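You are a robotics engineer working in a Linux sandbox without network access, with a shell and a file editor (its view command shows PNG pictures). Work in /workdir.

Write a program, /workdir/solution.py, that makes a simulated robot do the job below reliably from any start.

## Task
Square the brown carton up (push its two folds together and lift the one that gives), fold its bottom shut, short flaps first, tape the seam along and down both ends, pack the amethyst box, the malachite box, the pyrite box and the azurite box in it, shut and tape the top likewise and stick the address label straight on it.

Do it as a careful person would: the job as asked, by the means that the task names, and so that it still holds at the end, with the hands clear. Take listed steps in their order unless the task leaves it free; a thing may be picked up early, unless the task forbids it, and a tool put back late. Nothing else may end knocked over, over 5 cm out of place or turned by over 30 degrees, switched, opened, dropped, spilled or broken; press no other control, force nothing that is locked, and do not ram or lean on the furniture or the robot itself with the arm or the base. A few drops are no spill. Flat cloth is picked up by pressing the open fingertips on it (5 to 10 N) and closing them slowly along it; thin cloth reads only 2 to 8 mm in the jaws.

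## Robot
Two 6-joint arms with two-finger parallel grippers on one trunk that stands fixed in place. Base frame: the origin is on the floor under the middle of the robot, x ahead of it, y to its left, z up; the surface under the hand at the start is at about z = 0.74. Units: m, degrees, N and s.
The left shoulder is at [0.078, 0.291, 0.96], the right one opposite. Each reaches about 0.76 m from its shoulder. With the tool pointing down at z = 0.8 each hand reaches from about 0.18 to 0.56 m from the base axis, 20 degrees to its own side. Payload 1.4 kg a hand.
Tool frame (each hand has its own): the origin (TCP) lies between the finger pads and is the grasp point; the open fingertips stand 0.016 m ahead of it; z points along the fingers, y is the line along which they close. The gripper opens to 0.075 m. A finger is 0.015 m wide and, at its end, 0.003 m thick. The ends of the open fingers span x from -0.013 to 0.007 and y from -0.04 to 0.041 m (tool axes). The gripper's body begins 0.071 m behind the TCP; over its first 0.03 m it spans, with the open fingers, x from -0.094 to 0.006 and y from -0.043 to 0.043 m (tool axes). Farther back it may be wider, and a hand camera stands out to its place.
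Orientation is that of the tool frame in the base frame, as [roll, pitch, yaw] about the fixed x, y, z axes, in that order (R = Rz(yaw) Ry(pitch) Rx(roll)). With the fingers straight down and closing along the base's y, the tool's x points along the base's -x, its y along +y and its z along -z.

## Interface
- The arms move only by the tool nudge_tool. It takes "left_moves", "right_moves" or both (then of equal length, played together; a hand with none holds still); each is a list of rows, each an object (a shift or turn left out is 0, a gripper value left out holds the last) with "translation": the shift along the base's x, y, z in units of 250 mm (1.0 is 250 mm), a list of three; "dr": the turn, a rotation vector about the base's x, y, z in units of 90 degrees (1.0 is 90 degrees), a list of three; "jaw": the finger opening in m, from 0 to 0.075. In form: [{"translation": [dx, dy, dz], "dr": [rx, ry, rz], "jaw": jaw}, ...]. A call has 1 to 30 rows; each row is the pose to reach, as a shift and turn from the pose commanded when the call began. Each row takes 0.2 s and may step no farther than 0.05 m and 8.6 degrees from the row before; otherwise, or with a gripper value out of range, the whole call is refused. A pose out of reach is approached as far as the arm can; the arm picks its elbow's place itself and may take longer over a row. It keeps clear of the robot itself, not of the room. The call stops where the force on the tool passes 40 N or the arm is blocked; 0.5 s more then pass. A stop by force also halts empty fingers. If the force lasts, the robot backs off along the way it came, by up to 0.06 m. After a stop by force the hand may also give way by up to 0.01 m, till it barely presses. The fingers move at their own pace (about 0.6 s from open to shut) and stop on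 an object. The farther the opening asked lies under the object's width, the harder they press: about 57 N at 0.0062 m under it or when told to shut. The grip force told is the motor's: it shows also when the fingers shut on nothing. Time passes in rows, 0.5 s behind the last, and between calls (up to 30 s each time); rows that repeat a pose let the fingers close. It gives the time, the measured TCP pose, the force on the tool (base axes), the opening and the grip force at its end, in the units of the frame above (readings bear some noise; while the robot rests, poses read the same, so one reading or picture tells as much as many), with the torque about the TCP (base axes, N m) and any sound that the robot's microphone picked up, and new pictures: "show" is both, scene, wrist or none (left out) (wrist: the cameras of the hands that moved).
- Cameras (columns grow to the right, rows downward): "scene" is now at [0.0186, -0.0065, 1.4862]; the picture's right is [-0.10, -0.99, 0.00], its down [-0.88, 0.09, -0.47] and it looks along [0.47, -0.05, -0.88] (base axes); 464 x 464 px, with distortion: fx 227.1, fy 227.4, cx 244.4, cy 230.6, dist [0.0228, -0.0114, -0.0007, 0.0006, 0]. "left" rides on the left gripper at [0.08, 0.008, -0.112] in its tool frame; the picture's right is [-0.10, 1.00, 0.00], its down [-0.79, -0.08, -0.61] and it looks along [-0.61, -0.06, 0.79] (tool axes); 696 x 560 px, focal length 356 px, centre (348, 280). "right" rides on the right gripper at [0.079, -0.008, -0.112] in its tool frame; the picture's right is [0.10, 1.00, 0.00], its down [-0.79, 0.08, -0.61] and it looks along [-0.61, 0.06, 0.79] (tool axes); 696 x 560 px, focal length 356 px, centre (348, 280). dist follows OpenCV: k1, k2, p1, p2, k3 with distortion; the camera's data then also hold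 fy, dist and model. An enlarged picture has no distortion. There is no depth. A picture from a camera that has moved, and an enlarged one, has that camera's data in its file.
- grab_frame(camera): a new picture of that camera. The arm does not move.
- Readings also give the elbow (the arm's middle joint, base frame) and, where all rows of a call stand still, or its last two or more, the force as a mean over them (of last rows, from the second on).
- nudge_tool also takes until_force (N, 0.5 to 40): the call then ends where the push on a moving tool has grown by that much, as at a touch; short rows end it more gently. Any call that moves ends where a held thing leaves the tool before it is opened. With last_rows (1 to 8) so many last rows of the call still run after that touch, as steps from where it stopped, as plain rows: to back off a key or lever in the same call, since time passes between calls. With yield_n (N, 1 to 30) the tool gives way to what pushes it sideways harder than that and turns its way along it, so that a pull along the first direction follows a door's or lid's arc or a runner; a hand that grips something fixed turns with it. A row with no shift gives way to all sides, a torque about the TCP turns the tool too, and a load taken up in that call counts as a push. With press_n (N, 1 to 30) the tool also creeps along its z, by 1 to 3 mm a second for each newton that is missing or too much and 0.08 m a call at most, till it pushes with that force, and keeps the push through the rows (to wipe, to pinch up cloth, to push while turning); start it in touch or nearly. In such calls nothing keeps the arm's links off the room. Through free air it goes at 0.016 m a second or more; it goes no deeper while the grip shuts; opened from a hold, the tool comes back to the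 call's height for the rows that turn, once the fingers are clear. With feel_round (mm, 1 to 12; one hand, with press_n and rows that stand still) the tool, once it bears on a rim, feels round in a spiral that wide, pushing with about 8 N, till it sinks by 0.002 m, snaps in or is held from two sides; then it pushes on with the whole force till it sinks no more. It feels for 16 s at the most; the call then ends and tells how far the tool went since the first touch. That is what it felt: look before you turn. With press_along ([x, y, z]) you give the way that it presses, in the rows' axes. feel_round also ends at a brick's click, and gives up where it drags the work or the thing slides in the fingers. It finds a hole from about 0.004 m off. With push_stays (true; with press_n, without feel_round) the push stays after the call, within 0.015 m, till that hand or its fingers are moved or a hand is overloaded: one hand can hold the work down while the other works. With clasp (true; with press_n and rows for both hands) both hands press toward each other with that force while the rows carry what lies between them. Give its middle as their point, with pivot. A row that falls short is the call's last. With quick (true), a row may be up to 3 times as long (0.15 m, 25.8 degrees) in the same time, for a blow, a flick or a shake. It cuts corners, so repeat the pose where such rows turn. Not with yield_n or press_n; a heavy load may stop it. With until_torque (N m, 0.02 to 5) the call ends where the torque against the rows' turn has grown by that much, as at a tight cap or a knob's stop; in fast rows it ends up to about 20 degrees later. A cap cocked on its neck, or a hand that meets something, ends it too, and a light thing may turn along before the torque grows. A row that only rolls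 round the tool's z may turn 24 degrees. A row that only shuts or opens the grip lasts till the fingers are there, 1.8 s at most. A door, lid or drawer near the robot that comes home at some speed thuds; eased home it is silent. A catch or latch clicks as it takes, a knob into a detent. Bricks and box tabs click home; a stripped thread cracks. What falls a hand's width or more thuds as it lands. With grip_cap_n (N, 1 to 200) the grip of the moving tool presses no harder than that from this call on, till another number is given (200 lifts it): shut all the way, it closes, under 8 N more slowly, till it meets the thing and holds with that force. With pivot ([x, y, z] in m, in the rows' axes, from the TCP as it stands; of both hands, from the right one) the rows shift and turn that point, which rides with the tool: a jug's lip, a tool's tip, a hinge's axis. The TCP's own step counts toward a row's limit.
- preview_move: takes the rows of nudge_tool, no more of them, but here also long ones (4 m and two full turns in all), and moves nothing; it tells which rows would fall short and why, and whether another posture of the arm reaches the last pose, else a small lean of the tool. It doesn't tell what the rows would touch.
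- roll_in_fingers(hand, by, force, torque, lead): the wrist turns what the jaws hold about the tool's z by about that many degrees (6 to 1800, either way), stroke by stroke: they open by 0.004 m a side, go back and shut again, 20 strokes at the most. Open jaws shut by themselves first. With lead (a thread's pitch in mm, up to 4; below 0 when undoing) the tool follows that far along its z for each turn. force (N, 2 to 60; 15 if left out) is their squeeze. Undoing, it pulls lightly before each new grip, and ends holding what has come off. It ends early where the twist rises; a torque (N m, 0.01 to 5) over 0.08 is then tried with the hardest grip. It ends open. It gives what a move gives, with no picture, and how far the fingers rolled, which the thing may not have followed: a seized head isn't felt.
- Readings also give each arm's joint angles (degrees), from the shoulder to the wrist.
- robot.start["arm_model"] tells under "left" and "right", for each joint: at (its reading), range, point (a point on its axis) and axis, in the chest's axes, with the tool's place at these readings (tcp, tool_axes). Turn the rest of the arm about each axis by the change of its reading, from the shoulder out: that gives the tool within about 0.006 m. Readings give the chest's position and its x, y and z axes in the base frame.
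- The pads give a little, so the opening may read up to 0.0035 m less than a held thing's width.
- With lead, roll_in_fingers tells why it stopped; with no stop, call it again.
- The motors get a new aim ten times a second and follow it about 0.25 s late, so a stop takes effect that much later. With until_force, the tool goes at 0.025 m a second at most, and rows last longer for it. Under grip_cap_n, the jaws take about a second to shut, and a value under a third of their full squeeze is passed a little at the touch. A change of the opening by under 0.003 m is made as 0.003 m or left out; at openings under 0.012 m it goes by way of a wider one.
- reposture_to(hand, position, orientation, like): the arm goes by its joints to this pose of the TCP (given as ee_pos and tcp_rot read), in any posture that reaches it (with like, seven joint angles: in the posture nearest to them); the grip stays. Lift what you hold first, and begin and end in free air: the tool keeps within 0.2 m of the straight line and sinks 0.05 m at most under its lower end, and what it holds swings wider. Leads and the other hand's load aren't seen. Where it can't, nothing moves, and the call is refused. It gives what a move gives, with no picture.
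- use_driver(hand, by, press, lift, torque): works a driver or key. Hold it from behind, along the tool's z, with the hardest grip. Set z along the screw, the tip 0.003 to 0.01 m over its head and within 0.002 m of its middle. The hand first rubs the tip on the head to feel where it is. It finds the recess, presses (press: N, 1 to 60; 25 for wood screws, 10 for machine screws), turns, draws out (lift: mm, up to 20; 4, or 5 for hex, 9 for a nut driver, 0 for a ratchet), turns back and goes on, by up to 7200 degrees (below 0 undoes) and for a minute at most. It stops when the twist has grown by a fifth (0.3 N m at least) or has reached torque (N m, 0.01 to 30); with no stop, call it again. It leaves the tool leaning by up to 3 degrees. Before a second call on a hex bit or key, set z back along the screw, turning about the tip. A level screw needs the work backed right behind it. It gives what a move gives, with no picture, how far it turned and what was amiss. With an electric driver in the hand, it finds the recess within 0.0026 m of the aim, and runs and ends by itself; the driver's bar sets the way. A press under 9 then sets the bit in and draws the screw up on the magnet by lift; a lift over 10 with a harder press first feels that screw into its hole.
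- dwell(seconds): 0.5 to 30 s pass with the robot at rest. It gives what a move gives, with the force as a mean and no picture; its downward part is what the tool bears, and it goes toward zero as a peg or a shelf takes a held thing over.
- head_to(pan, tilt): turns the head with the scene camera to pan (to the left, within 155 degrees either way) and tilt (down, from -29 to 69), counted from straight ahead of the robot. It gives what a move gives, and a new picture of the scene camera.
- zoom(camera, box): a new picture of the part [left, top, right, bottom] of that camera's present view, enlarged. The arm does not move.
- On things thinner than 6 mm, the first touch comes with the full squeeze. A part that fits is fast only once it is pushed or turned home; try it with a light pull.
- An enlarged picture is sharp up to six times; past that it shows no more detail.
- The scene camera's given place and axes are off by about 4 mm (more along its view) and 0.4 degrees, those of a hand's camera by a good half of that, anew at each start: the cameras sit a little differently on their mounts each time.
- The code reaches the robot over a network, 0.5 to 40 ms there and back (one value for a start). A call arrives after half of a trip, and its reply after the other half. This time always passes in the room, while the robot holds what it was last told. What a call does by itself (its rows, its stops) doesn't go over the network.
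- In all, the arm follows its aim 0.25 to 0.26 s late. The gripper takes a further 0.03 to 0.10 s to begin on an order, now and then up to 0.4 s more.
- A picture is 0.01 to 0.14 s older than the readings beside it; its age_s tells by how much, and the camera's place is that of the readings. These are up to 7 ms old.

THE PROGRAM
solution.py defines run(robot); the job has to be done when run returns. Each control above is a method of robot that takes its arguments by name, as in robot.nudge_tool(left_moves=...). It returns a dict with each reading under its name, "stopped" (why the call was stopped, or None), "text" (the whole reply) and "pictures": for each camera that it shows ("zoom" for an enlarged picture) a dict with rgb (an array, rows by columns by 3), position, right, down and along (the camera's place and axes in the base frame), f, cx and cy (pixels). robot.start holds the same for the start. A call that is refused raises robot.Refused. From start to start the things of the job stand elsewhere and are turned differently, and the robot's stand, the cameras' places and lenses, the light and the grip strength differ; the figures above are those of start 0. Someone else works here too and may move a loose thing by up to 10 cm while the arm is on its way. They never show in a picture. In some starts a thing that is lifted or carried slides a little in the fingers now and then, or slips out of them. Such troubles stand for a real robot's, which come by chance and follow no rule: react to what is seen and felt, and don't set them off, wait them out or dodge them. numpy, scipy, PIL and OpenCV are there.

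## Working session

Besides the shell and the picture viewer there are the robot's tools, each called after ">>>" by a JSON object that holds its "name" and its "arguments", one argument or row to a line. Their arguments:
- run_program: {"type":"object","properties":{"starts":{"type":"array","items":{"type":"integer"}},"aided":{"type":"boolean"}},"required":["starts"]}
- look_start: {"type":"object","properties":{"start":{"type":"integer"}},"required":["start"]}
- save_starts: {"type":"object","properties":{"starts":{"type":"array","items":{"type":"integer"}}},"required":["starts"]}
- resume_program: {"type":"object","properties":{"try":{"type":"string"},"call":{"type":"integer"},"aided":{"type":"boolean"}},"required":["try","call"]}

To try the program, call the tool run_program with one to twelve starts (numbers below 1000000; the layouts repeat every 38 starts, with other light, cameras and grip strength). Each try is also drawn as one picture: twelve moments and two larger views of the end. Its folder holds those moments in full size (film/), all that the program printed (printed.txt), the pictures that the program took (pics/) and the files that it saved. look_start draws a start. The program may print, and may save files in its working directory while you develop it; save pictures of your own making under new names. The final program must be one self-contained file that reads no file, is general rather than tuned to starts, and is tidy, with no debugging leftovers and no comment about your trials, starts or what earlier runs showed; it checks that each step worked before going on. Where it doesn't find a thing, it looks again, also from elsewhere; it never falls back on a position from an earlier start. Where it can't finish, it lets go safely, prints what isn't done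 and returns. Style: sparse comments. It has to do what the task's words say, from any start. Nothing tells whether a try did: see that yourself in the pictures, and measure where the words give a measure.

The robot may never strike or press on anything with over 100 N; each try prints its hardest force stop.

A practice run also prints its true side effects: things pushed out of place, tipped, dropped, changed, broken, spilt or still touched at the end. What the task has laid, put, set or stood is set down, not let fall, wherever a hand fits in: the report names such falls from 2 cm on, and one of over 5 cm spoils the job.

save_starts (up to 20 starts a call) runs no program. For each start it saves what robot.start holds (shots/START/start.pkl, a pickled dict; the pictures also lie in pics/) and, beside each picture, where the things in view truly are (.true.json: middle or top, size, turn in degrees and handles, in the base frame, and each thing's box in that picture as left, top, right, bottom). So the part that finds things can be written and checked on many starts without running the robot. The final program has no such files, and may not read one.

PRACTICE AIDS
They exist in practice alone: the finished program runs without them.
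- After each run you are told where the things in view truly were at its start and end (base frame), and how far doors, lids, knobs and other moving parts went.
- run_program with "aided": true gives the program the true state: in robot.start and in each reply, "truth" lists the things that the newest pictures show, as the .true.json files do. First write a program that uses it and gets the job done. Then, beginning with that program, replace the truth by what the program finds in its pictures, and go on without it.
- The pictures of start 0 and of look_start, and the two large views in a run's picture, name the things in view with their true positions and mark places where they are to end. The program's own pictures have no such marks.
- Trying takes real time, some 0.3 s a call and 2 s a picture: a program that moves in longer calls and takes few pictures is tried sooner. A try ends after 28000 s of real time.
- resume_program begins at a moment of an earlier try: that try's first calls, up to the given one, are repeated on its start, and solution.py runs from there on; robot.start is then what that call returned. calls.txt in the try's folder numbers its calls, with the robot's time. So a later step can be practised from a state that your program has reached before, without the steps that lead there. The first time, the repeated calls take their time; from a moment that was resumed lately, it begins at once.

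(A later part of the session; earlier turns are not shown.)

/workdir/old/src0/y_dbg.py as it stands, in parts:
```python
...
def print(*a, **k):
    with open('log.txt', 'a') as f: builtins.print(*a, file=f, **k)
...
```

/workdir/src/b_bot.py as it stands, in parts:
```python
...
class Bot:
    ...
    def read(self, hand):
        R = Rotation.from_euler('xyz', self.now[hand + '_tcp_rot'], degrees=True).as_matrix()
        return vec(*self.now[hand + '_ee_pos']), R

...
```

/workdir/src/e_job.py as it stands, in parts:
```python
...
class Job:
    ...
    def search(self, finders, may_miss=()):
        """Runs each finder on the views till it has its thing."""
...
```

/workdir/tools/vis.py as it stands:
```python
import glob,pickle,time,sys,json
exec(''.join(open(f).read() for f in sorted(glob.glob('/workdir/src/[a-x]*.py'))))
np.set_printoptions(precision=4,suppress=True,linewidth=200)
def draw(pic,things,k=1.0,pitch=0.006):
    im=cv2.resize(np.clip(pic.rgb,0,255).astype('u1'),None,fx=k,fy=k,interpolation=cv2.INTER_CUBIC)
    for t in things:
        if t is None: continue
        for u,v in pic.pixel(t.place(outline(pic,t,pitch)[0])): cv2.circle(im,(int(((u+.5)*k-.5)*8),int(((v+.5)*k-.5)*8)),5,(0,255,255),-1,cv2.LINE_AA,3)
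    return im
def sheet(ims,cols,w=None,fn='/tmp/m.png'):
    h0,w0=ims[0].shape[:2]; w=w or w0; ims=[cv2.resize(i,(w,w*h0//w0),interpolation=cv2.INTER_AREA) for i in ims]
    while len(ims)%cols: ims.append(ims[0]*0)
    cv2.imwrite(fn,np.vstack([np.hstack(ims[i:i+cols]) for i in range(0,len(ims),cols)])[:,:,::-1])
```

View /workdir/runs/122_start237/film.png

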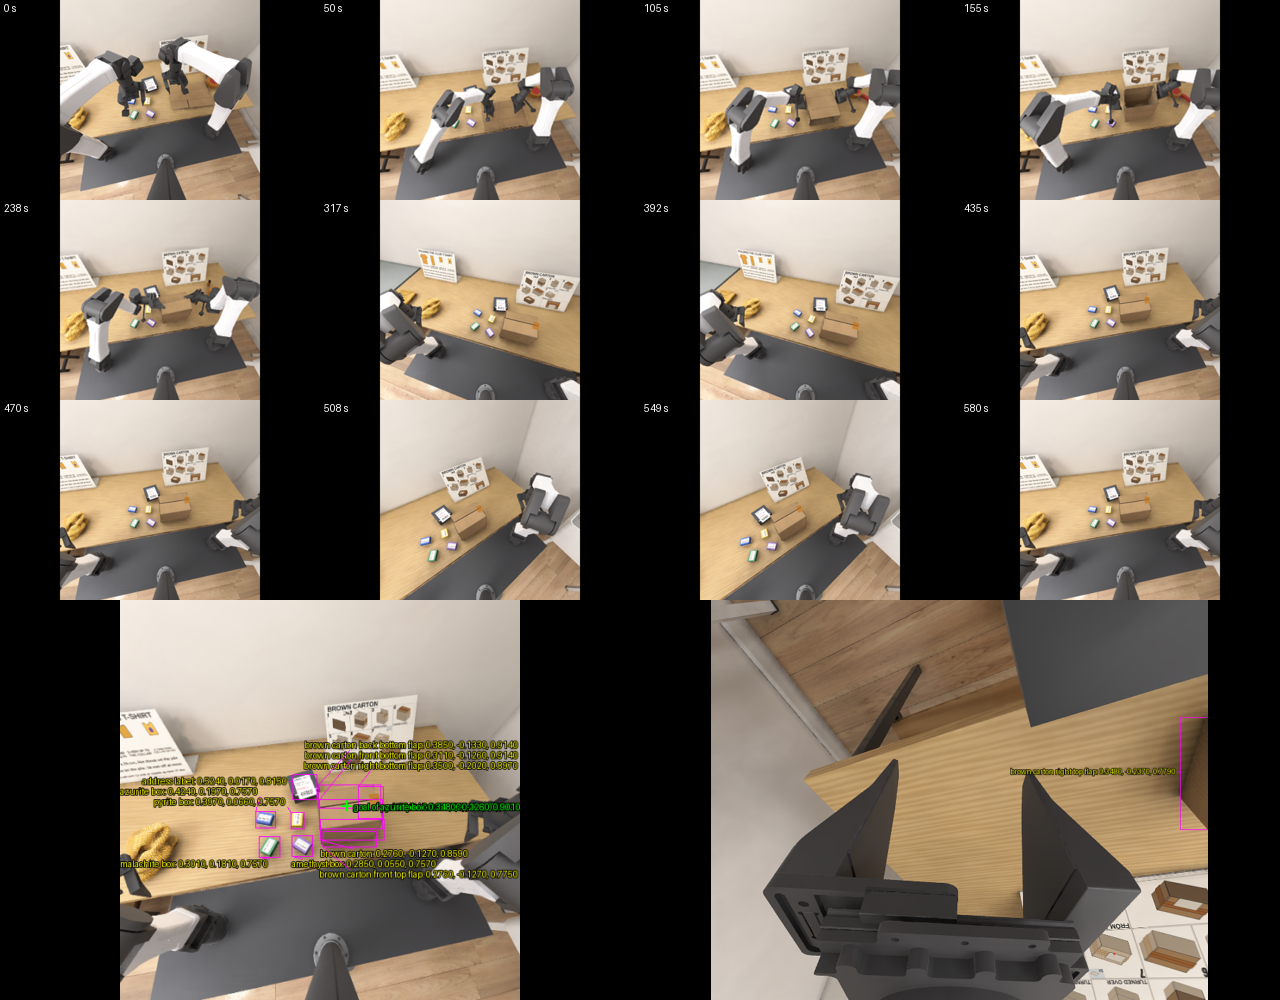

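```bash
cd /workdir; cat src/i_tape.py
```

```text
# -------------------------------------------------------------------- tape

GUN_WEIGHT, GUN_BALANCE = UP * 4.5, vec(0.02, -0.005, -0.003)
# How a fallen gun is held so that it tips on towards its plate; then how the hand swings off it, and how far it tips to its right.
NEXT_LIE = {'flipped': 'rising', 'roller up': 'tipping right', 'roller down': 'tipping left'}
RELEASE = {'rising': (-35, 0), 'tipping right': (-50, 0.028), 'tipping left': (50, -0.028)}
GUN_BALLS = np.array([(*(ROLL + heading(a) * 0.028), 0.028) for a in range(0, 360, 60)]
                     + [(0.105, -0.025, 0, 0.028), (0.135, -0.04, 0, 0.028), (0.14, -0.005, 0, 0.028)]
                     + [(x, -0.017, 0, 0.015) for x in (-0.14, -0.11)])


@dataclass(frozen=True, eq=False)
class GunGrip:
    """Where the right hand holds the gun, and its axes, in those of the gun; how wide that is there."""
    at: np.ndarray
    axes: np.ndarray
    width: float = 0.021

    def opening(self, play):
        return min(self.width + play, 0.075)

    def pose(self, bot, origin, G, jaw=None, push=None):
        """Without a push the table bears the gun."""
        P, R = origin + G @ self.at, G @ self.axes
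        if push is None:
            return {'right': bot.pose('right', P, R, jaw, np.zeros(3))}
        torque = np.cross(G @ (ROLLER - self.at), push) + np.cross(G @ (GUN_BALANCE - self.at), GUN_WEIGHT)
        return {'right': bot.pose('right', P, R, jaw, np.zeros(3), push + GUN_WEIGHT, torque)}

    def over(self, bot, gun, off=0.0, jaw=None, held=False):
        """So high over a gun that lies there, or holding it so high over that place."""
        return self.pose(bot, gun.at(up=off), gun.axes, jaw, np.zeros(3) if held else None)

    def leaving(self, bot, gun):
        """From a tilted gun the lower finger first swings out from under the handle."""
        if gun.lie not in RELEASE:
            return [self.over(bot, gun, 0.06)]
        swing, aside = RELEASE[gun.lie]
        axes, fallen = rot(EX, swing) @ self.axes, replace(gun, centre=gun.centre + gun.right * aside)
        return [GunGrip(level(self.at) - axes[:, 2] * back, axes).over(bot, fallen, jaw=self.opening(0.04)) for back in (0, 0.07)]

    def reach(self, bot, gun):
        return least_room(self.over(bot, gun), self.over(bot, gun, 0.05, held=True), *self.leaving(bot, gun))

    def margin(self, job, gun):
        arm = job.bot.sweep(self.over(job.bot, gun, jaw=self.opening(0.029)), *self.leaving(job.bot, gun)[1:])
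        close = [TABLE_TOP] + (gun.blocks()[1:] if self.at[0] < 0 else [])
        return min(self.reach(job.bot, gun), 10, 1000 * gap(*arm, close) + 12, 500 * gap(*arm, job.blocks(job.gun)) + 6)

    def in_hand(self, point):
        return (point - self.at) @ self.axes


def grips_for(lie, places, width, sides=(0,)):
    return [GunGrip(vec(*at), Gun(np.zeros(3), 0, lie).tilt.T @ down(0, lean, side) @ rot(UP, turn), width)
            for side in sides for at in places for turn in (0, 180) for lean in (20, 8, 32, -4, 44, -16, -28, -40)]


BY_HANDLE = {lie: grips_for(lie, [(along, -0.017, high) for along in (-0.07, -0.09)], *how) for lie, high, *how in
             (('flat', 0, 0.021, (0, 15, -15)), ('flipped', -0.008, 0.021), ('roller up', 0, 0.034), ('roller down', 0, 0.034))}
BY_ROLL = {lie: grips_for(lie, [ROLL + EY * high], 0.053, (0, 12, -12)) for lie, high in (('roller up', -0.032), ('roller down', 0.026))}
# The wrist can bring the gun to the carton only with this grip, and it takes that only on a gun that points well to the left.
WORKING = GunGrip(vec(-0.055, -0.017, 0), down(0, 12) @ rot(UP, 180))


def take_gun(job, grip):
    bot = job.bot
    job.travel(grip.over(bot, job.gun, 0.06, grip.opening(0.039)))
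    bot.settle('right')
    seen, score = fit(job.look_from('right'), job.gun, 0.022, 10, 0.012 * (job.gun.lie == 'flat'))
    print('   gun', round(score, 2), mm(seen.centre - job.gun.centre), round(seen.yaw - job.gun.yaw))
    if score < (0.4 if seen.lie == 'flat' else 0.3):
        raise Trouble('the tape gun is not where it was')
    bot.go(grip.over(bot, seen, 0.025))
    bot.settle('right')
    bot.go(grip.over(bot, seen), step=0.012)
    if abs(bot.grip('right', 0, rows=6, grip_cap_n=200) - grip.width) > 0.002 + 0.15 * grip.width:
        bot.grip('right', grip.opening(0.039))
        raise Trouble('the tape gun is not in the fingers')
    job.gun, job.gun_grip, job.gun_from = None, grip, job.gun
    bot.load['right'] = (np.column_stack([grip.in_hand(GUN_BALLS[:, :3]), GUN_BALLS[:, 3]]),)
    bot.go(grip.over(bot, seen, 0.005, held=True), grip.over(bot, seen, 0.03, held=True), step=0.015)


def carry_gun(job, origin, G):
    """Keeps it close over the table and to the right of the carton, so that it can't fall far; else it goes over all things."""
    bot, grip, radii = job.bot, job.gun_grip, GUN_BALLS[:, 3]
    goal = grip.pose(bot, origin, G, push=np.zeros(3))
    path = joint_path('right', bot.read('right'), grip.pose(bot, origin, G)['right'], 16)[:-1]

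    def detour(height, aside):
        way, least = [], np.inf
        for i, (p, R) in enumerate(path):
            axes, leeway = R @ grip.axes.T, 0.035 * min(i + 1, len(path) - i)
            middle, balls = p - bot.offset['right'] - axes @ grip.at, GUN_BALLS[:, :3] @ axes.T
            middle += UP * np.clip(height - (middle[2] + balls[:, 2] - radii).min(), -leeway, 3 * leeway)
            middle -= EY * next((d for d in np.arange(0, min(aside, leeway), 0.01)
                                 if gap(middle + balls - EY * d, radii, job.carton.blocks()) > 0.03), min(aside, leeway))
            way.append(grip.pose(bot, middle, axes, push=np.zeros(3)))
            least = min(least, gap(middle + balls, radii, job.blocks()))
        return min(least_room(*way) - 3, 1000 * min(least - 0.012, gap(*bot.sweep(*way[1:-1]), job.blocks())), 0), way
    ways = (detour(TABLE + height, aside) for height, aside in ((0.032, 0.1), (0.032, 0.04), (0.08, 0.06), (0.2, 0)))
    bot.go(*max(ways, key=lambda rated: rated[0])[1], goal, step=0.03)


def put_gun(job, there):
    bot, grip = job.bot, job.gun_grip
    carry_gun(job, there.at(up=0.03), there.axes)
    bot.go(grip.over(bot, there, 0.002, held=True), grip.over(bot, there), step=0.008)
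    bot.load['right'] = ()
    job.gun, job.gun_grip = there, None
    bot.grip('right', grip.opening(0.019 if there.lie in RELEASE else 0.039))
    bot.go(*grip.leaving(bot, there), step=0.02)


def see_gun(job):
    job.park('right')
    job.gun = job.find('tape gun', find_gun, job.gun, 0.45)


def room_round(job, gun):
    """How far a gun that lay so would keep from the other things and from the table's edge."""
    middles = gun.at(GUN_BALLS[:, :3])
    return min(gap(middles, GUN_BALLS[:, 3], job.blocks(job.gun)), gun.at(ROLL)[0] - job.table_from - 0.04, 0.58 - middles[:9, 0].max())


def drag_gun(job, shift):
    """Closed fingertips press on the roll and draw the gun along."""
    bot, blocks, force = job.bot, job.blocks() + [TABLE_TOP], unit(shift) * 7 - UP * 10
    top = job.gun.at(ROLL, 0.031)

    def at(R, P, push=None):
        return {'right': bot.pose('right', P, R, 0, force=push)}

    def merit(R):
        return min(least_room(at(R, top + UP * 0.04), at(R, top), at(R, top + shift, force), at(R, top + shift + UP * 0.04)),
                   1000 * gap(*bot.sweep(at(R, top + UP * 0.02)), blocks), 12) - 6 * R[2, 2]
    R = max((down(*a) for a in itertools.product(range(-120, 61, 30), (-20, 0, 15, 30, 45), (0, 20, -20))), key=merit)
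    job.travel(at(R, top + UP * 0.04))
    bot.settle('right')
    bot.go(at(R, top), at(R, top, UP * force[2]), at(R, top, force), at(R, top + shift, force), at(R, top + shift), step=0.008)
    bot.go(at(R, top + shift + UP * 0.04))


def handiness(job, gun):
    return max(grip.margin(job, gun) for grip in BY_HANDLE[gun.lie][:32])


def lay_anew(job, grips, lie):
    """Sets the gun down in this lie, where there is room and its handle is within reach."""
    lying = job.gun

    def merit(gun):
        fallen = Gun(gun.centre + gun.right * RELEASE[lie][1] * 2, gun.yaw) if lie in RELEASE else gun
        return (200 * min(room_round(job, gun), room_round(job, fallen), 0.04) - 10 * apart(gun.centre, lying.centre)
                - 0.01 * abs(wrap(gun.yaw - lying.yaw)) - 60 * max(0, apart(gun.at(HANDLE), (0.06, -0.3)) - 0.47))
    spots = [lying.centre] + [vec(x, y, 0) for x in (0.42, 0.47, 0.52) for y in (-0.38, -0.44, -0.5)]
    places = {gun: merit(gun) + (0 if lie in RELEASE else handiness(job, gun)) for yaw in range(0, 360, 24)
              for gun in sorted((Gun(P, lying.yaw + yaw, lie) for P in spots), key=merit)[-3:]}
    grips = sorted(((grip.margin(job, lying), grip) for grip in grips), key=lambda rated: -rated[0])[:14]
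    _, grip, there = max(((min(margin, grip.margin(job, gun)) + worth, grip, gun)
                          for gun, worth in places.items() for margin, grip in grips), key=lambda plan: plan[0])
    print('   roll', round(grip.margin(job, lying)), round(grip.margin(job, there)), mm(there.centre[:2]), round(wrap(there.yaw)), mm(grip.at), np.round(grip.axes[:, 2], 2))
    take_gun(job, grip)
    put_gun(job, there)


def right_gun(job):
    """Brings a fallen gun within reach and, a quarter turn at a time, on to its plate."""
    def merit(shift):
        moved = replace(job.gun, centre=job.gun.centre + shift)
        return min(handiness(job, moved), 1000 * room_round(job, moved))
    for _ in range(7):
        lie = job.gun.lie
        print('   lies', job.gun.lie, mm(job.gun.centre[:2]), round(job.gun.yaw), tgun(job.bot))
        if any(grip.margin(job, job.gun) > 2 for grip in BY_HANDLE[lie]):
            if lie == 'flat':
                return
            lay_anew(job, BY_HANDLE[lie], NEXT_LIE[lie])
        elif lie in BY_ROLL:
            lay_anew(job, BY_ROLL[lie], lie)
        else:
            drag_gun(job, max((heading(a) * d for a in range(0, 360, 45) for d in (0.06, 0.12)), key=merit))
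        see_gun(job)
    raise Trouble('the tape gun cannot be set right')


def move_gun(job, there):
    """Where no grip serves both places, it turns the gun as far as one can and takes it anew."""
    for _ in range(4):
        right_gun(job)
        stops = [replace(there, yaw=there.yaw + part * wrap(job.gun.yaw - there.yaw)) for part in (0, 0.3, 0.5, 0.7, 0.9)]
        grips = [(grip.margin(job, job.gun), grip) for grip in BY_HANDLE['flat']]
        for stop in stops:
            margin, grip = max(((min(margin, grip.margin(job, stop)), grip) for margin, grip in grips), key=lambda rated: rated[0])
            if margin > 2:
                break
        else:
            raise Trouble('the tape gun is out of reach')
        take_gun(job, grip)
        put_gun(job, stop)
        if stop is stops[0]:
            return
    raise Trouble('the tape gun cannot be brought round')


def gun_stand(job):
    """Where the gun lies between its uses."""
    def cost(gun):
        return (max(0, 12 - WORKING.reach(job.bot, gun)) + max(0, 12 - BY_HANDLE['flat'][0].reach(job.bot, gun)) + 0.02 * gun.yaw
                + 200 * max(0, 0.26 - distance(job.spot, gun)) + 300 * max(0, job.table_from + 0.08 - gun.centre[0])
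                + 300 * max(0, 0.07 - min(distance(gun.place(part), job.carton) for part in (ROLL, ROLLER)))
                + 10 * apart(gun.centre, job.gun_home.centre))
    return min((Gun(vec(x, y, 0), yaw) for x in np.arange(0.38, 0.57, 0.03) for y in np.arange(-0.53, -0.35, 0.03)
                for yaw in (42, 50, 60)), key=cost)


def head_down(carton, right, up):
    """The gun's middle and axes with its roller at this place in the plane of the seam."""
    G = rot(carton.ahead, 5) @ np.column_stack([-UP, carton.right, -carton.ahead])
    return carton.at(right, 0, up) - G @ ROLLER, G


def rolling(bot, carton, right, up, push=np.zeros(3), off=np.zeros(3)):
    origin, G = head_down(carton, right, up)
    return WORKING.pose(bot, origin + off, G, push=push)


def holding(bot, carton, up, jaw, force, ahead=0.0):
    """The left hand with a finger on each long flap."""
    return {'left': bot.pose('left', carton.at(-0.01, ahead, up), down(carton.yaw - 90, 40), jaw, vec(-0.003, 0, 0.015), force)}


def press_flaps(job):
    """The open fingers have to come down outside both flaps; where a strip has not taken, they try a little to one side."""
    bot, ahead = job.bot, (-0.004, -0.01, 0.003)[job.strips_lost % 3]
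    job.see_carton()
    job.travel(holding(bot, job.carton, 0.08, 0.075, np.zeros(3), ahead))
    bot.settle('left')
    bot.go(*[holding(bot, job.carton, up, jaw, -UP * force, np.interp(up, (0.012, 0.04), (0, ahead))) for up, jaw, force in
             ((0.04, 0.075, 0), (0.034, 0.062, 6), (0.024, 0.048, 11), (0.012, 0.038, 13), (0.002, 0.036, 17))], step=0.008, hold=1)
    job.see_carton(flaps=SHUT)


def find_bias(job, pic, end, seen):
    """What the roller is off its reading: a light touch on the seam tells its height, and the picture the rest."""
    bot, heights = job.bot, []
    for up in np.arange(0.05, -0.03, -0.007):
        bot.go(rolling(bot, job.carton, 0.05, up, off=end - seen))
        heights.append(bot.point('right', WORKING.in_hand(ROLLER))[2])
        if len(heights) > 3 and heights[-3] - heights[-1] < 0.004:
            bot.go(rolling(bot, job.carton, 0.055, up + 0.04, off=end - seen))
            print('   touch', mm(np.array(heights) - job.carton.hinge))
            return end - pic.point(pic.pixel(seen), end[2] - heights[-1] + job.carton.hinge + CARD + ROLLER_RADIUS)
    raise Trouble('the roller does not meet the carton')


def stroke(job):
    """Rolls out to the right end, then up its wall, along the seam past the middle and back."""
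    bot = job.bot
    wall, top = LENGTH / 2 + 0.0025 + ROLLER_RADIUS, CARD + ROLLER_RADIUS
    carry_gun(job, *head_down(job.carton, 0.2, TABLE + 0.055 - job.carton.hinge))
    press_flaps(job)
    carton, lag = job.carton, np.zeros(3)
    bot.go(rolling(bot, carton, 0.17, -0.03))
    end = bot.point('right', WORKING.in_hand(ROLLER + UP * 0.025))
    pic = job.look(end, 0.2)
    seen = find_roller(pic, end)
    if seen is None:
        raise Trouble('the roller of the tape gun is not to be seen')
    bot.go(rolling(bot, carton, 0.16, 0.055))
    bias = find_bias(job, pic, end, seen)
    print('   roller', mm(end - seen), mm(bias))

    def miss(right, up):
        return carton.at(right, 0, up) + bias - bot.point('right', WORKING.in_hand(ROLLER))

    def gun(right, up, inward=0.0, downward=0.0):
        return rolling(bot, carton, right, up, -carton.right * inward - UP * downward, bias + lag)

    def both(right, up, inward=0.0, downward=0.0):
        return {**gun(right, up, inward, downward), **holding(bot, carton, 0.002, 0.036, carton.right * inward - UP * 17)}

    def bring(right, up):
        for _ in range(3):
            bot.go(both(right, up), step=0.015)
            if np.linalg.norm(miss(right, up)) < 0.005:
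                break
            lag[:] = np.clip(lag + miss(right, up), -0.03, 0.03)
        if np.linalg.norm(miss(right, up)) > 0.018:
            raise Trouble('the tape gun is held up')
        lag[:] = carton.ahead * (lag @ carton.ahead)

    def set_on(right):
        bring(right, top + 0.014)
        bot.go(both(right, top), both(right, top, 0, 7), step=0.008, hold=1)
    set_on(0.07)
    bot.go(both(0.112, top, 0, 7), both(wall + 0.012, 0, 0, 2), step=0.006)
    bring(wall + 0.015, -0.046)
    bot.go(both(wall, -0.046), both(wall, -0.046, 6.5), step=0.008, hold=1)
    bot.go(both(wall, -0.002, 6.5), step=0.005, hold=1)
    bot.go(both(wall + 0.004, 0), both(wall, top + 0.024), step=0.01)
    set_on(0.08)
    bot.go(both(0.03, top, 1, 7.5), step=0.006)
    bot.go(holding(bot, carton, 0.004, 0.036, -UP * 8), holding(bot, carton, 0.01, 0.036, np.zeros(3)),
           holding(bot, carton, 0.04, 0.036, np.zeros(3)), step=0.015)
    job.park('left')
    # The lower the gun hangs, the sooner its strip ends.
    bot.go(gun(-0.045 - np.clip(1.2 * bias[2], -0.012, 0.015), top, 0, 7.5), step=0.006)
    bot.go(gun(0.095, top, 0, 6.5), step=0.008)
    bot.go(gun(0.095, top), gun(0.11, top + 0.025), gun(0.18, 0.02), step=0.014)


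def end_is_taped(job):
    bot, carton = job.bot, job.carton
    job.travel({'right': bot.pose('right', carton.at(0.115, 0, 0.045), down(carton.yaw + 90, 25), 0.075)})
    bot.settle('right')
    close = job.look_from('right')
    job.park()
    pic = job.see_carton()
    print('   seam', np.round(seam_tint(pic, job.carton, np.arange(-0.1, 0.096, 0.015)), 2))
    return wall_is_taped(close, job.carton) and seam_tint(pic, job.carton, np.arange(-0.01, 0.096, 0.015)).min() > 0.12


def tape_end(job):
    stand = gun_stand(job)
    if job.gun.lie != 'flat' or job.gun.differs(stand, 0.04, 20) or WORKING.reach(job.bot, job.gun) < 3:
        move_gun(job, stand)
        job.see_carton()
    straighten(job)
    job.park('left')
    take_gun(job, WORKING)
    stroke(job)
    put_gun(job, stand)
    if not end_is_taped(job):
        job.strips_lost += 1
        raise Trouble('the tape did not take')


def return_gun(job):
    def is_back(shift, turn):
        see_gun(job)
        return job.gun.lie == 'flat' and not job.gun.differs(job.gun_home, shift, turn)
    if not is_back(0.02, 10):
        # The arm gives under the load and sets it down short of its aim.
        move_gun(job, replace(job.gun_home, centre=job.gun_home.centre + EX * 0.022))
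        if not is_back(0.035, 20):
            raise Trouble('the tape gun is not back in its place')
```

```bash
cd /workdir && d=runs/122_start237; head -3 $d/calls.txt; grep -n -i "stop\|left the" $d/calls.txt | head; awk '{print}' $d/calls.txt | sed -n '165,225p' | cut -c1-150; ls $d/film; cat tools/pics.py
```

```text
1 3.2 s nudge_tool
2 4.3 s head_to
3 5.0 s nudge_tool
165 306.7 s nudge_tool
166 308.0 s nudge_tool
167 313.6 s nudge_tool
168 314.3 s nudge_tool
169 314.4 s zoom
170 315.3 s nudge_tool
171 315.3 s zoom
172 315.4 s zoom
173 315.4 s zoom
174 317.2 s head_to
175 317.2 s zoom
176 317.2 s zoom
177 317.3 s zoom
178 317.3 s zoom
179 318.9 s head_to
180 319.0 s zoom
181 319.0 s zoom
182 319.0 s zoom
183 319.1 s zoom
184 320.4 s head_to
185 325.5 s nudge_tool
186 325.5 s grab_frame
187 329.5 s nudge_tool
188 333.3 s nudge_tool
189 333.3 s grab_frame
190 337.1 s nudge_tool
191 341.9 s nudge_tool
192 341.9 s grab_frame
193 346.8 s nudge_tool
194 347.6 s nudge_tool
195 348.3 s nudge_tool
196 349.1 s nudge_tool
197 349.9 s nudge_tool
198 349.9 s zoom
199 350.8 s nudge_tool
200 350.8 s zoom
201 350.9 s zoom
202 350.9 s zoom
203 352.7 s head_to
204 352.7 s zoom
205 352.7 s zoom
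206 352.8 s zoom
207 352.8 s zoom
208 354.4 s head_to
209 354.4 s zoom
210 354.5 s zoom
211 354.5 s zoom
212 354.5 s zoom
213 355.9 s head_to
214 361.1 s nudge_tool
215 361.1 s grab_frame
216 365.1 s nudge_tool
217 368.9 s nudge_tool
218 368.9 s grab_frame
219 372.7 s nudge_tool
220 377.4 s nudge_tool
221 377.4 s grab_frame
222 382.2 s nudge_tool
223 383.0 s nudge_tool
224 383.7 s nudge_tool
225 384.4 s nudge_tool
00_0s.png
01_50s.png
02_105s.png
03_155s.png
04_238s.png
05_317s.png
06_392s.png
07_435s.png
08_470s.png
09_508s.png
10_549s.png
11_580s.png
# pics.py RUN t0 t1 [every] : sheet of the program's own pictures between two robot times
import sys,glob,json,os
A=sys.argv[1:]; sys.argv=sys.argv[:1]
exec(open('/workdir/tools/vis.py').read())
def runpics(run,t0=0,t1=1e9):
    d='/workdir/runs/'+run; T={int(l.split()[0]):float(l.split()[1]) for l in open(d+'/calls.txt') if l[:1].isdigit()}
    out=[]
    for f in sorted(glob.glob(d+'/pics/*.png')):
        n=int(os.path.basename(f).split('_')[0])
        if t0<=T.get(n,0)<=t1: out.append((n,T.get(n,0),f))
    return out
def load(f):
    j=json.load(open(f[:-4]+'.json')); j['rgb']=cv2.imread(f)[:,:,::-1]; return j
if A:
    ps=runpics(A[0],float(A[1]),float(A[2]))[::int(A[3]) if len(A)>3 else 1]
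    ims=[]
    for n,t,f in ps[:int(os.environ.get('N',20))]:
        im=cv2.resize(cv2.imread(f)[:,:,::-1],(400,400),interpolation=cv2.INTER_AREA).copy(); cv2.putText(im,f'{n} {t:.0f}s',(4,24),0,0.8,(255,255,0),2); ims.append(im)
    print(len(ps)); sheet(ims,int(os.environ.get('C',5)),int(os.environ.get('W',250)))
```

```bash
cd /workdir && d=runs/122_start237; sed -n '118,167p' $d/calls.txt | tr '\n' ';'; C=4 W=320 python3 tools/pics.py 122_start237 225 321
```

```text
118 215.8 s nudge_tool;119 217.6 s nudge_tool;120 219.5 s nudge_tool;121 221.0 s nudge_tool;122 222.9 s nudge_tool;123 238.4 s dwell;124 241.3 s nudge_tool;125 242.9 s nudge_tool;126 244.4 s nudge_tool;127 248.7 s nudge_tool;128 248.7 s zoom;129 250.3 s nudge_tool;130 254.0 s nudge_tool;131 254.7 s nudge_tool;132 254.7 s grab_frame;133 256.2 s nudge_tool;134 257.3 s nudge_tool;135 259.5 s nudge_tool;136 260.8 s nudge_tool;137 267.5 s nudge_tool;138 268.4 s nudge_tool;139 268.4 s zoom;140 274.4 s nudge_tool;141 275.1 s nudge_tool;142 280.7 s nudge_tool;143 280.7 s zoom;144 282.2 s nudge_tool;145 282.3 s zoom;146 283.6 s nudge_tool;147 285.1 s nudge_tool;148 285.9 s nudge_tool;149 286.6 s nudge_tool;150 287.4 s nudge_tool;151 288.1 s nudge_tool;152 288.8 s nudge_tool;153 289.5 s nudge_tool;154 290.3 s nudge_tool;155 291.2 s nudge_tool;156 291.9 s nudge_tool;157 292.7 s nudge_tool;158 295.4 s nudge_tool;159 299.2 s nudge_tool;160 299.9 s nudge_tool;161 301.5 s nudge_tool;162 303.0 s nudge_tool;163 304.3 s nudge_tool;164 305.1 s nudge_tool;165 306.7 s nudge_tool;166 308.0 s nudge_tool;167 313.6 s nudge_tool;7
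```

View /tmp/m.png

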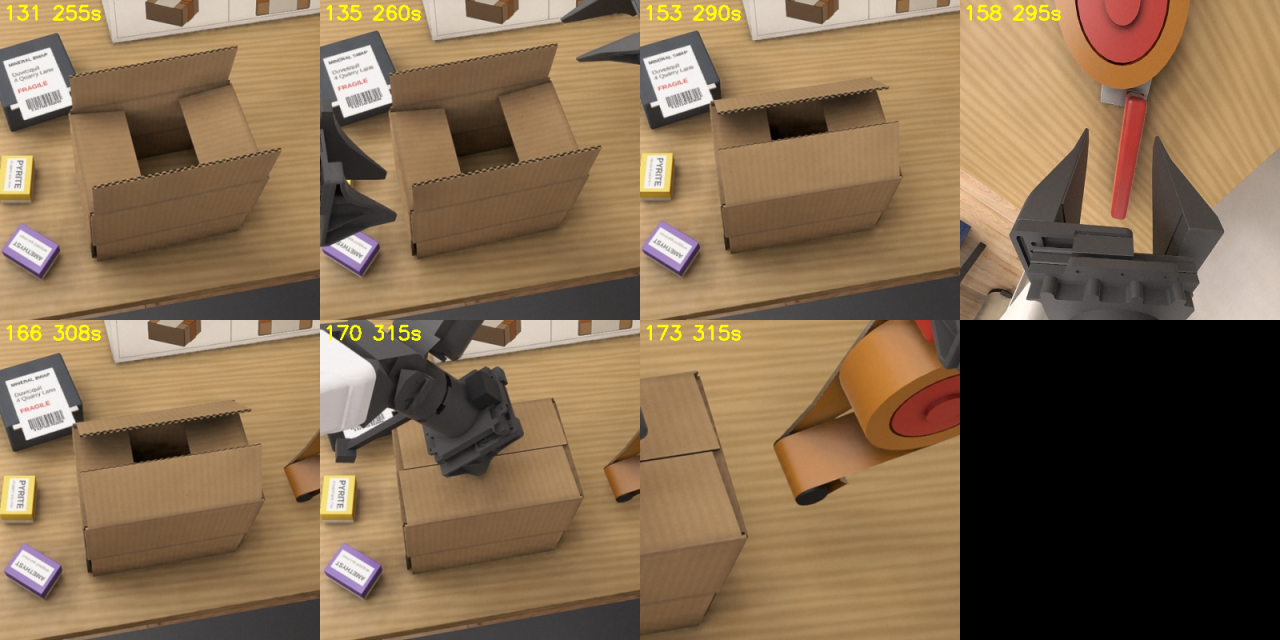

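```bash
cd /workdir && python3 - <<'E'
import glob,re
for d in sorted(glob.glob('runs/1[01][0-9]_start*')+glob.glob('runs/120_start*')):
    try: L=open(d+'/log.txt').read().splitlines(); M=open(d+'/moves.txt').read().splitlines()
    except: continue
    edge=re.search(r'spot \[(\d+) (-?\d+)\] edge ([\d.]+)','\n'.join(L))
    n=sum('right hand): the held' in l for l in L)
    if not n: continue
    lies=[l.strip() for l in L if l.strip().startswith('lies')]
    # moves before draw_back
    out=[]
    for i,l in enumerate(M):
        if 'draw_back' in l and i and 'draw_back' not in M[i-1] and re.search(r'gun|stroke|bias|bring|set_on|press_fl',M[i-1]):
            out.append(re.sub(r' e\[[^]]*\]','',M[i-1]).split(' C[')[0].split(' W')[0][:100])
    first=[]
    for i,l in enumerate(L):
        if 'right hand): the held' in l:
            nx=next((x.strip() for x in L[i:i+40] if x.strip().startswith('lies')),'')
            first.append(nx[:60])
    print(d[5:], edge and edge.groups())
    for a in out: print('     ',a)
    for a in first: print('      ->',a)
E
```

```text
103_start6 None
      673 carry_gun<stroke<tape_end r[391 -377 1026] w0 R[206 36 -74] G[334 -248 769]y86t180
      704 grip<take_gun<stand_on_edge<ri r[326 -333 762] w60  G[332 -249 767]y87t176
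      894 grip<take_gun<tape_end r[389 -653 778] w60  G[422 -517 773]y43t6  y97 t90
      -> lies flipped [333 -261] 87 G[333 -249 767]y86t176
104_start6 None
      704 stroke<tape_end r[382 -297 1131] w0 l[372 -99 927] w35 R[131 23 30] 
      827 carry_gun<put_gun<tape_end r[445 -431 965] w0 R[158 72 -66] G[501 -317 789]y155t90
      -> lies flat [387 -487] 83 G[387 -475 769]y81t0
      -> lies roller up [502 -328] 155 G[501 -317 789]y155t90
105_start22 ('390', '-70', '0.3')
      359 stroke<tape_end r[406 -245 1045] w22 l[402 -56 917] w35 R[125 -1 -55] 
      469 carry_gun<stroke<tape_end r[434 -319 1024] w0 R[189 35 -70] G[479 -309 782]y90t9
      595 bring<set_on<stroke<tape_end r[413 -210 1124] w22 l[390 -46 915] w38 R[92 11 23] 
      722 travel<travel<park<see_gun<rig r[150 -488 931] w0  G[443 -468 786]y-62t90  y-93 t90
      840 travel<travel<park<see_gun<rig r[152 -491 930] w0  G[397 -545 786]y-83t90  y-93 t90
      960 travel<travel<park<see_gun<rig r[153 -490 931] w0  G[469 -581 786]y-60t90  y-93 t90
      1053 take_gun<tape_end r[515 -523 778] w22 R[350 291 -113] G[540 -479 791]y39t0  y-91 t90
      1202 carry_gun<stroke<tape_end r[408 -314 987] w22 R[198 4 -113] G[386 -322 936]y66t93
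      1241 settle<take_gun<move_gun<tape_ r[433 -393 817] w60  G[408 -320 789]y100t90
      -> lies flat [490 -315] 72 G[486 -314 769]y70t0
108_start23 ('370', '-70', '0.18')
      399 stroke<tape_end r[382 -319 1205] w0 R[202 33 104] 
      565 stroke<tape_end r[383 -325 1162] w22 R[206 9 62] 
      761 take_gun<tape_end r[344 -494 771] w22 R[312 135 -121] G[384 -441 795]y42t0
      1344 carry_gun<put_gun<tape_end r[377 -478 801] w0 R[283 125 -11] G[415 -441 769]y49t0
      -> lies flipped [256 -458] 110 G[265 -456 767]y110t176
      -> 
108_start27 ('370', '-70', '0.25')
      514 stroke<tape_end r[384 -338 1184] w0 R[211 30 82]   y83 t90
      -> 
109_start47 ('350', '-130', '0.2')
      265 carry_gun<stroke<tape_end r[413 -462 958] w0 R[165 51 -63] G[490 -411 769]y125t0
      384 carry_gun<put_gun<tape_end r[452 -541 832] w0 R[237 200 -54] G[473 -468 769]y79t0
      1055 carry_gun<stroke<tape_end r[433 -478 908] w0 R[164 68 8] G[479 -443 769]y98t0
      1167 carry_gun<put_gun<tape_end r[435 -466 933] w0 R[165 58 3] G[500 -386 792]y169t90
      1195 carry_gun<put_gun<lay_anew<rig r[496 -385 851] w0  G[500 -389 791]y172t90
      1334 bring<stroke<tape_end r[366 -308 1035] w22 l[344 -105 847] w35 R[135 33 3] 
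      -> lies flat [493 -408] 127 G[490 -411 769]y125t0
      -> lies flat [475 -464] 81 G[473 -468 769]y79t0
      -> lies flat [482 -439] 99 G[479 -443 769]y98t0
      -> lies roller up [502 -382] 169 G[500 -386 792]y169t90
      -> lies roller up [502 -386] 173 G[500 -389 791]y172t90
109_start60 ('380', '-110', '0.3')
      320 carry_gun<put_gun<move_gun<tap r[553 -521 807] w0  G[586 -496 769]y35t0
      -> 
109_start68 ('340', '-90', '0.18')
      607 bring<stroke<tape_end r[369 -262 1109] w0 l[333 -66 913] w35 R[116 40 11] 
      -> lies flat [478 -543] 81 G[484 -540 769]y80t0
119_start150 ('370', '-70', '0.25')
      251 carry_gun<stroke<tape_end r[437 -366 982] w0 R[159 39 -67] G[520 -335 789]y170t90
      277 grip<take_gun<lay_anew<right_g r[495 -328 810] w54  G[520 -334 790]y170t91
      -> lies roller up [519 -332] 172 G[520 -335 789]y170t90
119_start153 ('370', '-80', '0.25')
      538 stroke<tape_end r[420 -285 1168] w0 R[173 41 66] 
      -> lies flat [503 -548] 69 G[505 -561 769]y67t0
119_start157 ('370', '-110', '0.25')
      565 carry_gun<put_gun<tape_end r[498 -508 825] w0 R[229 231 -55] G[534 -456 769]y59t0
      -> lies flat [530 -459] 61
119_start171 ('370', '-110', '0.2')
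      584 carry_gun<put_gun<tape_end r[430 -564 803] w0 R[328 209 -77] G[442 -519 769]y44t0  y-90 t90
      -> 
119_start179 ('370', '-70', '0.25')
      402 carry_gun<put_gun<tape_end r[464 -477 809] w0 R[266 249 -67] G[484 -432 769]y47t0
      1192 carry_gun<put_gun<tape_end r[467 -394 919] w0 R[160 62 9] G[540 -226 769]y179t0
      -> 
      -> lies flat [542 -228] -179
119_start184 ('400', '-70', '0.31')
      1214 carry_gun<put_gun<tape_end r[476 -334 1014] w0 R[167 59 3] G[429 -421 791]y93t90
      -> lies roller up [437 -425] 92 G[429 -427 789]y93t90
120_start171 ('370', '-110', '0.2')
      1000 carry_gun<put_gun<tape_end r[440 -556 812] w0 R[321 187 3] G[469 -511 769]y41t0  y95 t90
      1182 carry_gun<stroke<tape_end r[419 -574 797] w0 R[366 200 -13] G[432 -536 769]y41t0  y-87 t90
      1228 stroke<tape_end r[389 -325 1000] w22 R[166 -1 -32] 
      -> 
      -> lies flat [425 -531] 48 G[436 -533 769]y47t0
120_start191 ('370', '-90', '0.26')
      412 carry_gun<put_gun<tape_end r[444 -343 1033] w0 R[163 61 -42] G[346 -435 768]y115t178
      613 carry_gun<put_gun<tape_end r[460 -371 1014] w0 R[162 67 -49] G[368 -366 767]y109t176
      814 stroke<tape_end r[389 -311 1171] w0 R[176 31 70] 
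      -> lies flipped [356 -441] 115 G[346 -437 767]y115t176
      -> lies flipped [378 -370] 110 G[368 -366 767]y109t176
      -> lies flat [472 -567] 76 G[462 -562 769]y75t0
120_start194 ('370', '-70', '0.25')
      537 stroke<tape_end r[394 -248 1127] w0 l[367 -46 918] w35 R[130 18 26] 
      1212 carry_gun<put_gun<tape_end r[467 -448 808] w0 R[262 230 2] G[491 -394 769]y48t0
      -> lies roller up [482 -513] 111 G[487 -520 789]y111t90
      -> 
```

```bash
cd /workdir && grep -n "spot" src/*.py | grep -v zz_ | cut -c1-200; cat src/e_job.py
```

```text
src/d_eye.py:296:    spots = [pic.point(cv2.minEnclosingCircle(blob)[0], P[2]) for blob in blobs(black, 12)
src/d_eye.py:298:    seen = min(spots, key=lambda spot: apart(spot, P), default=None)
src/e_job.py:14:        self.camera = self.carton = self.label = self.gun = self.gun_home = self.gun_from = self.gun_grip = self.spot = None
src/e_job.py:67:        if self.spot is not None:
src/e_job.py:175:    job.spot = work_spot(job)
src/e_job.py:182:        job.travel({h: bot.pose(h, job.spot + vec(x, y * s - 0.03, 0.815), down(0, 0, -35 * s), 0) for h, s in SIDE.items()})
src/e_job.py:200:def work_spot(job):
src/f_open.py:60:    ideal = job.spot + vec(0.02, -0.03 - 0.07 * side, 0)
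src/f_open.py:86:    spots = {h: vec(-0.03, 0.085 * s, TABLE + 0.013) for h, s in SIDE.items()}
src/f_open.py:91:            P, way = carton.place(spots[h]) + UP * up, there.place(spots[h]) - flat.place(spots[h])
src/f_open.py:268:        raising = max((Raising(lying, replace(there, centre=job.spot - EY * aside), aslant) for aslant in (-45, -51, -57)),
src/f_open.py:282:    nearest = max(job.spot[0] + 0.015, job.table_from + inset)
src/f_open.py:285:        return (best_raising(job, lying).cost(job) + 20 * apart(lying.centre, job.spot + EX * 0.025)
src/f_open.py:287:    return min((replace(job.carton, centre=vec(nearest + x, job.spot[1] + y, 0), yaw=0, skew=0, stance='lying')
src/f_open.py:397:    """Slides the standing carton back to the work spot, and square, where it has drifted."""
src/f_open.py:400:        if not job.carton.differs(Thing(job.spot, yaw), 0.018, within) and -5 < skew < 12:
src/f_open.py:403:        slide(job, replace(job.carton, centre=job.spot, yaw=yaw, skew=0), askew)
src/f_open.py:432:    there = level(job.spot, M[2])
src/f_open.py:436:    job.expect(replace(job.carton, centre=job.spot, yaw=2))
src/g_flaps.py:85:        straighten(job, max(range(-20, 21, 5), key=lambda yaw: best_pinches(job, replace(job.carton, centre=job.spot, yaw=yaw))[0]), 3)
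src/h_boxes.py:139:    return Carton(job.spot, PACKING_YAW, 'upright').blocks()
src/h_boxes.py:143:    return (gap(*balls, box.blocks()) < 0.012 + spare or distance(job.spot, box) < 0.145 + spare
src/i_tape.py:159:    spots = [lying.centre] + [vec(x, y, 0) for x in (0.42, 0.47, 0.52) for y in (-0.38, -0.44, -0.5)]
src/i_tape.py:161:              for gun in sorted((Gun(P, lying.yaw + yaw, lie) for P in spots), key=merit)[-3:]}
src/i_tape.py:213:                + 200 * max(0, 0.26 - distance(job.spot, gun)) + 300 * max(0, job.table_from + 0.08 - gun.centre[0])
src/j_label.py:50:    places = [replace(job.carton, centre=job.spot + vec(x, y, 0), yaw=yaw) for x in np.arange(-0.03, 0.1, 0.03)
src/j_label.py:51:              for y in np.arange(0, -0.14, -0.025) for yaw in (0, 20, 30) if job.spot[0] + x > job.table_from + 0.08]
src/j_label.py:52:    places.sort(key=lambda carton: apart(carton.centre, job.spot) + carton.yaw / 600)
src/j_label.py:77:            job.spot = level(there.centre)
src/z_run.py:49:    if job.spot is not None:


# --------------------------------------------------------------------- job

BOXES = ('amethyst', 'malachite', 'pyrite', 'azurite')
HEAD = (-10, 58)


class Job:
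    """What is known of the things, and the ways to look at them."""

    def __init__(self, robot):
        self.robot, self.bot = robot, Bot(robot)
        self.camera = self.carton = self.label = self.gun = self.gun_home = self.gun_from = self.gun_grip = self.spot = None
        self.boxes, self.packed, self.held_box = {}, [], None
        self.others, self.label_state, self.label_side, self.label_flip = [], 'on its feeder', 0, 1
        self.table_from = 0.0
        self.attempt = self.strips_lost = 0
        self.berth = 0  # mm of extra clearance, after something has stopped the fingers at a box

    def blocks(self, *but):
        things = [self.carton, self.label, self.gun, *self.boxes.values()]
        return [k for thing in things if thing is not None and thing not in but for k in thing.blocks()]

    def travel(self, goal, *but, pace=0.04):
        self.bot.travel(goal, self.blocks(*but), pace)

    def park(self, *hands):
        self.travel({h: (*links(h, PARK)[4:], None) for h in hands or HANDS})

    def turn_head(self, pan, tilt):
        self.camera = Picture(self.bot.note(self.robot.head_to(pan=pan, tilt=tilt))['pictures']['scene'])

    def shade(self):
        middles, radii = [], []
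        for h in HANDS:
            pose = self.bot.read(h)
            shoulder, elbow = links(h, joints(h, *pose)[0])[:2]
            hand = self.bot.balls(h, pose)
            middles += [hand[0], np.linspace(shoulder, elbow, 7), np.linspace(elbow, hand[0][-7], 4)]
            radii += [hand[1] + 0.005, np.full(7, 0.062), np.linspace(0.075, 0.045, 4)]
        return np.vstack(middles), np.concatenate(radii)

    def look(self, P, span):
        """An enlarged picture by the head's camera of so many metres round a point."""
        half = int(np.clip(self.camera.scale(P) * span / 2, 39, 230))
        u, v = (int(np.clip(c, half, 464 - half)) for c in self.camera.pixel(P))
        reply = self.bot.note(self.robot.zoom(camera='scene', box=[u - half, v - half, u + half, v + half]))
        return Picture(reply['pictures']['zoom'], self.shade())

    def look_from(self, hand):
        data = dict(self.bot.note(self.robot.grab_frame(camera=hand))['pictures'][hand])
        data['position'] = vec(*data['position']) - self.bot.offset[hand]
        fingers = np.vstack([hand_balls(self.bot.width(hand))[7:], *self.bot.load[hand]])
        p, R = self.bot.read(hand)
        return Picture(data, (p - self.bot.offset[hand] + fingers[:, :3] @ R.T, fingers[:, 3]))

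    def views(self):
        """Pictures of the table by the head's camera, then with the head turned, then by the hands' of what is hidden from it."""
        yield [self.look((x, y, TABLE), 0.6) for x, y in ((0.46, 0.22), (0.45, -0.15), (0.47, -0.5))]
        pics = []
        for pan in (15, -35):
            self.turn_head(pan, 52)
            pics += [self.look((x, y, TABLE), 0.6) for x, y in ((0.3, 0.35), (0.6, 0.2), (0.6, -0.3), (0.3, -0.3))]
        self.turn_head(*HEAD)
        yield pics
        if self.spot is not None:
            behind = self.carton.centre + vec(0.15, 0.05, 0), self.carton.centre + vec(0.15, -0.1, 0), self.label.centre + vec(0.13, 0.03, 0)
            inside = [stow_pose(self.bot, PACKING_GRIPS[0], self.carton, 1, *OVER_CARTON)] if self.carton.is_open else []
            for goal in inside + [self.vantage(level(P, 0.77)) for P in behind]:
                self.travel(goal)
                pics = [self.look_from(hand) for hand in goal]
                self.park(*goal)
                yield pics

    def vantage(self, P):
        """The goal from which a hand's camera has the best view of a place."""
        blocks, rated = self.blocks() + [TABLE_TOP], []
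        for hand, yaw, lean, side, far in itertools.product(HANDS, range(-120, 121, 20), (-15, 0, 15), (-40, -20, 0, 20, 40), (0.27, 0.33)):
            R = down(yaw, lean, side)
            eye = P - R @ vec(-0.61, 0, 0.79) * far
            pose = self.bot.pose(hand, eye, R, 0.075, vec(0.08, 0, -0.112))
            safe = min(room(hand, pose), 1000 * gap(*self.bot.balls(hand, pose), blocks) - 25, 6)
            rated.append((safe + 100 * min(0.02, gap(np.linspace(P, eye, 12)[1:], 0, blocks)) + 10 * (eye[2] - P[2]) / far, {hand: pose}))
        return max(rated, key=lambda r: r[0])[1]

    def search(self, finders, may_miss=()):
        """Runs each finder on the views till it has its thing."""
        found = {}
        for pics in self.views():
            found.update({name: finder(pics) for name, finder in finders.items() if found.get(name) is None})
            missing = [name for name, thing in found.items() if thing is None and name not in may_miss]
            if not missing:
                return found
        raise Trouble('not found: ' + ', '.join(missing))

    def find(self, name, finder, last, span):
        """Looks for a thing where it was, then with the arms out of the way, then all over the table."""
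        thing = finder([self.look(level(last.centre, 0.77), span)])
        if thing is None:
            self.park()
            thing = finder([self.look(level(last.centre, 0.77), span + 0.2)]) or self.search({name: finder})[name]
        return thing

    def see_carton(self, *others, **state):
        """Finds the carton as it should be, or else as one of the other guesses; gives the picture."""
        def rated(pic, guess, wide):
            carton, score = fit_carton(pic, guess, wide)
            return carton, score * (top_agrees(pic, carton) if others else 1)
        guess = replace(self.carton, **state)
        pic = self.look(level(guess.centre, 0.85), 0.42)
        carton, score = rated(pic, guess, False)
        if score < (0.5 if others else 0.4):
            wide = self.look(level(guess.centre, 0.85), 0.56)
            other, better = max((rated(wide, each, True) for each in (guess, *others)), key=lambda t: t[1])
            if better > score + 0.03 * (other.stance == carton.stance and not carton.differs(other, 0.01, 5)):
                pic, carton, score = wide, other, better
        if score < 0.33:
            raise Trouble('the carton is not as expected')
        self.carton, self.others = carton, []
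        return pic

    def expect(self, carton, *others):
        self.carton, self.others = carton, [self.carton, *others]

    def recognise(self):
        """Finds the carton after a step that may have gone otherwise."""
        if self.carton.flaps[NEAR] > 0 and self.carton.stance != 'lying':
            self.others += [replace(self.carton, flaps=flaps) for flaps in (AJAR, SHUT) if flaps != self.carton.flaps]
        self.see_carton(*self.others)

    def boxes_stay(self):
        """Whether the boxes on the table still lie where they did, as far as they can be seen."""
        if not self.boxes:
            return True
        pic = self.look(level(np.mean([box.centre for box in self.boxes.values()], axis=0), 0.77), 0.6)
        return all(shows_box(pic, name, box, self.carton.blocks() + self.label.blocks()) for name, box in self.boxes.items())

    def look_round(self):
        """With the arms out of the way, finds all that lies on the table, and which boxes are in the open carton."""
        self.park()
        is_open = self.carton is not None and self.carton.is_open
        pic = self.see_carton() if is_open else None
        may_miss = self.packed + [name for name in BOXES if is_open and lies_inside(pic, self.carton, name)]
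        finders = {name: functools.partial(find_box, name=name) for name in BOXES if is_open or name not in self.packed}
        found = self.search({**finders, 'tape gun': find_gun, **({'label': find_label} if self.label_state == 'on its feeder' else {})}, may_miss)
        self.boxes = {name: found[name] for name in finders
                      if found[name] is not None and not (is_open and distance(found[name].centre, self.carton) < 0)}
        self.packed = [name for name in BOXES if name not in self.boxes]
        self.gun, self.label = found['tape gun'], found.get('label', self.label)
        if self.carton is None:
            self.carton = self.search({'carton': find_flat})['carton']
        if self.carton.stance == 'flat':
            self.carton = self.find('carton', functools.partial(find_flat, last=self.carton), self.carton, 0.6)

    def hover(self, goal, height):
        """Brings the hands over a goal that depends on the carton, and looks till both agree."""
        for _ in range(3):
            before = self.carton
            self.travel({h: raised(pose, height) for h, pose in goal().items()})
            self.bot.settle(*goal())
            pic = self.see_carton()
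            if not before.differs(self.carton, 0.02, 10):
                return pic
        raise Trouble('the carton does not stay put')


def survey(job):
    job.bot.travel({h: (*links(h, PARK)[4:], None) for h in HANDS}, [block((0.55, 0, TABLE), (0.7, 1.4, 0.2), 0)])
    job.turn_head(*HEAD)
    job.look_round()
    job.gun_home, job.label_side = job.gun, -1 if job.carton.turned else 1
    nearest = min(thing.centre[0] for thing in (job.carton, *job.boxes.values()))
    job.table_from = find_table_edge(job.look((0.28, 0.03, TABLE), 0.65), min(nearest - 0.01, 0.38))
    job.spot = work_spot(job)


def calibrate(job):
    """Shows the fingertips to the head's camera, which tells how its view lies to each arm's readings."""
    bot, offsets = job.bot, {h: [] for h in HANDS}
    for x, y in ((0.0, 0.05), (0.03, 0.09), (-0.02, 0.07), (0.04, 0.04)):
        job.travel({h: bot.pose(h, job.spot + vec(x, y * s - 0.03, 0.815), down(0, 0, -35 * s), 0) for h, s in SIDE.items()})
        bot.settle(*HANDS)
        pic = job.look((bot.point('left') + bot.point('right')) / 2, 0.3)
        for h in HANDS:
            seen = find_tip(pic, bot.point(h) - UP * SAG, bot.read(h)[1][:, 2])
            if seen is not None:
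                offsets[h].append(level(bot.point(h) - seen))
        if all(len(found) >= 3 for found in offsets.values()):
            break
    if not all(offsets.values()):
        raise Trouble('the fingertips are not to be seen')
    bot.offset = {h: bot.offset[h] + np.median(found, axis=0) for h, found in offsets.items()}


def distance(P, thing):
    return gap(level(P, TABLE + 0.006)[None], 0, [(c, half + UP, R) for c, half, R in thing.blocks()])


def work_spot(job):
    """Where the carton can stand and turn, within reach of both arms and with few boxes in the way."""
    def cost(P):
        return (sum(distance(P, box) < 0.15 for box in job.boxes.values()) + 5 * abs(P[0] - 0.37) + 2 * abs(P[1] + 0.07)
                + 100 * max(0, apart(P, (0.06, 0.3)) - 0.52) + 300 * max(0, job.table_from + 0.085 - P[0])
                + 300 * max(0, 0.16 - distance(P, job.label)) + 100 * max(0, 0.15 - distance(P, job.gun)))
    return min((vec(x, y, 0) for x in np.arange(0.34, 0.475, 0.01) for y in np.arange(-0.17, 0.005, 0.01)), key=cost)
```

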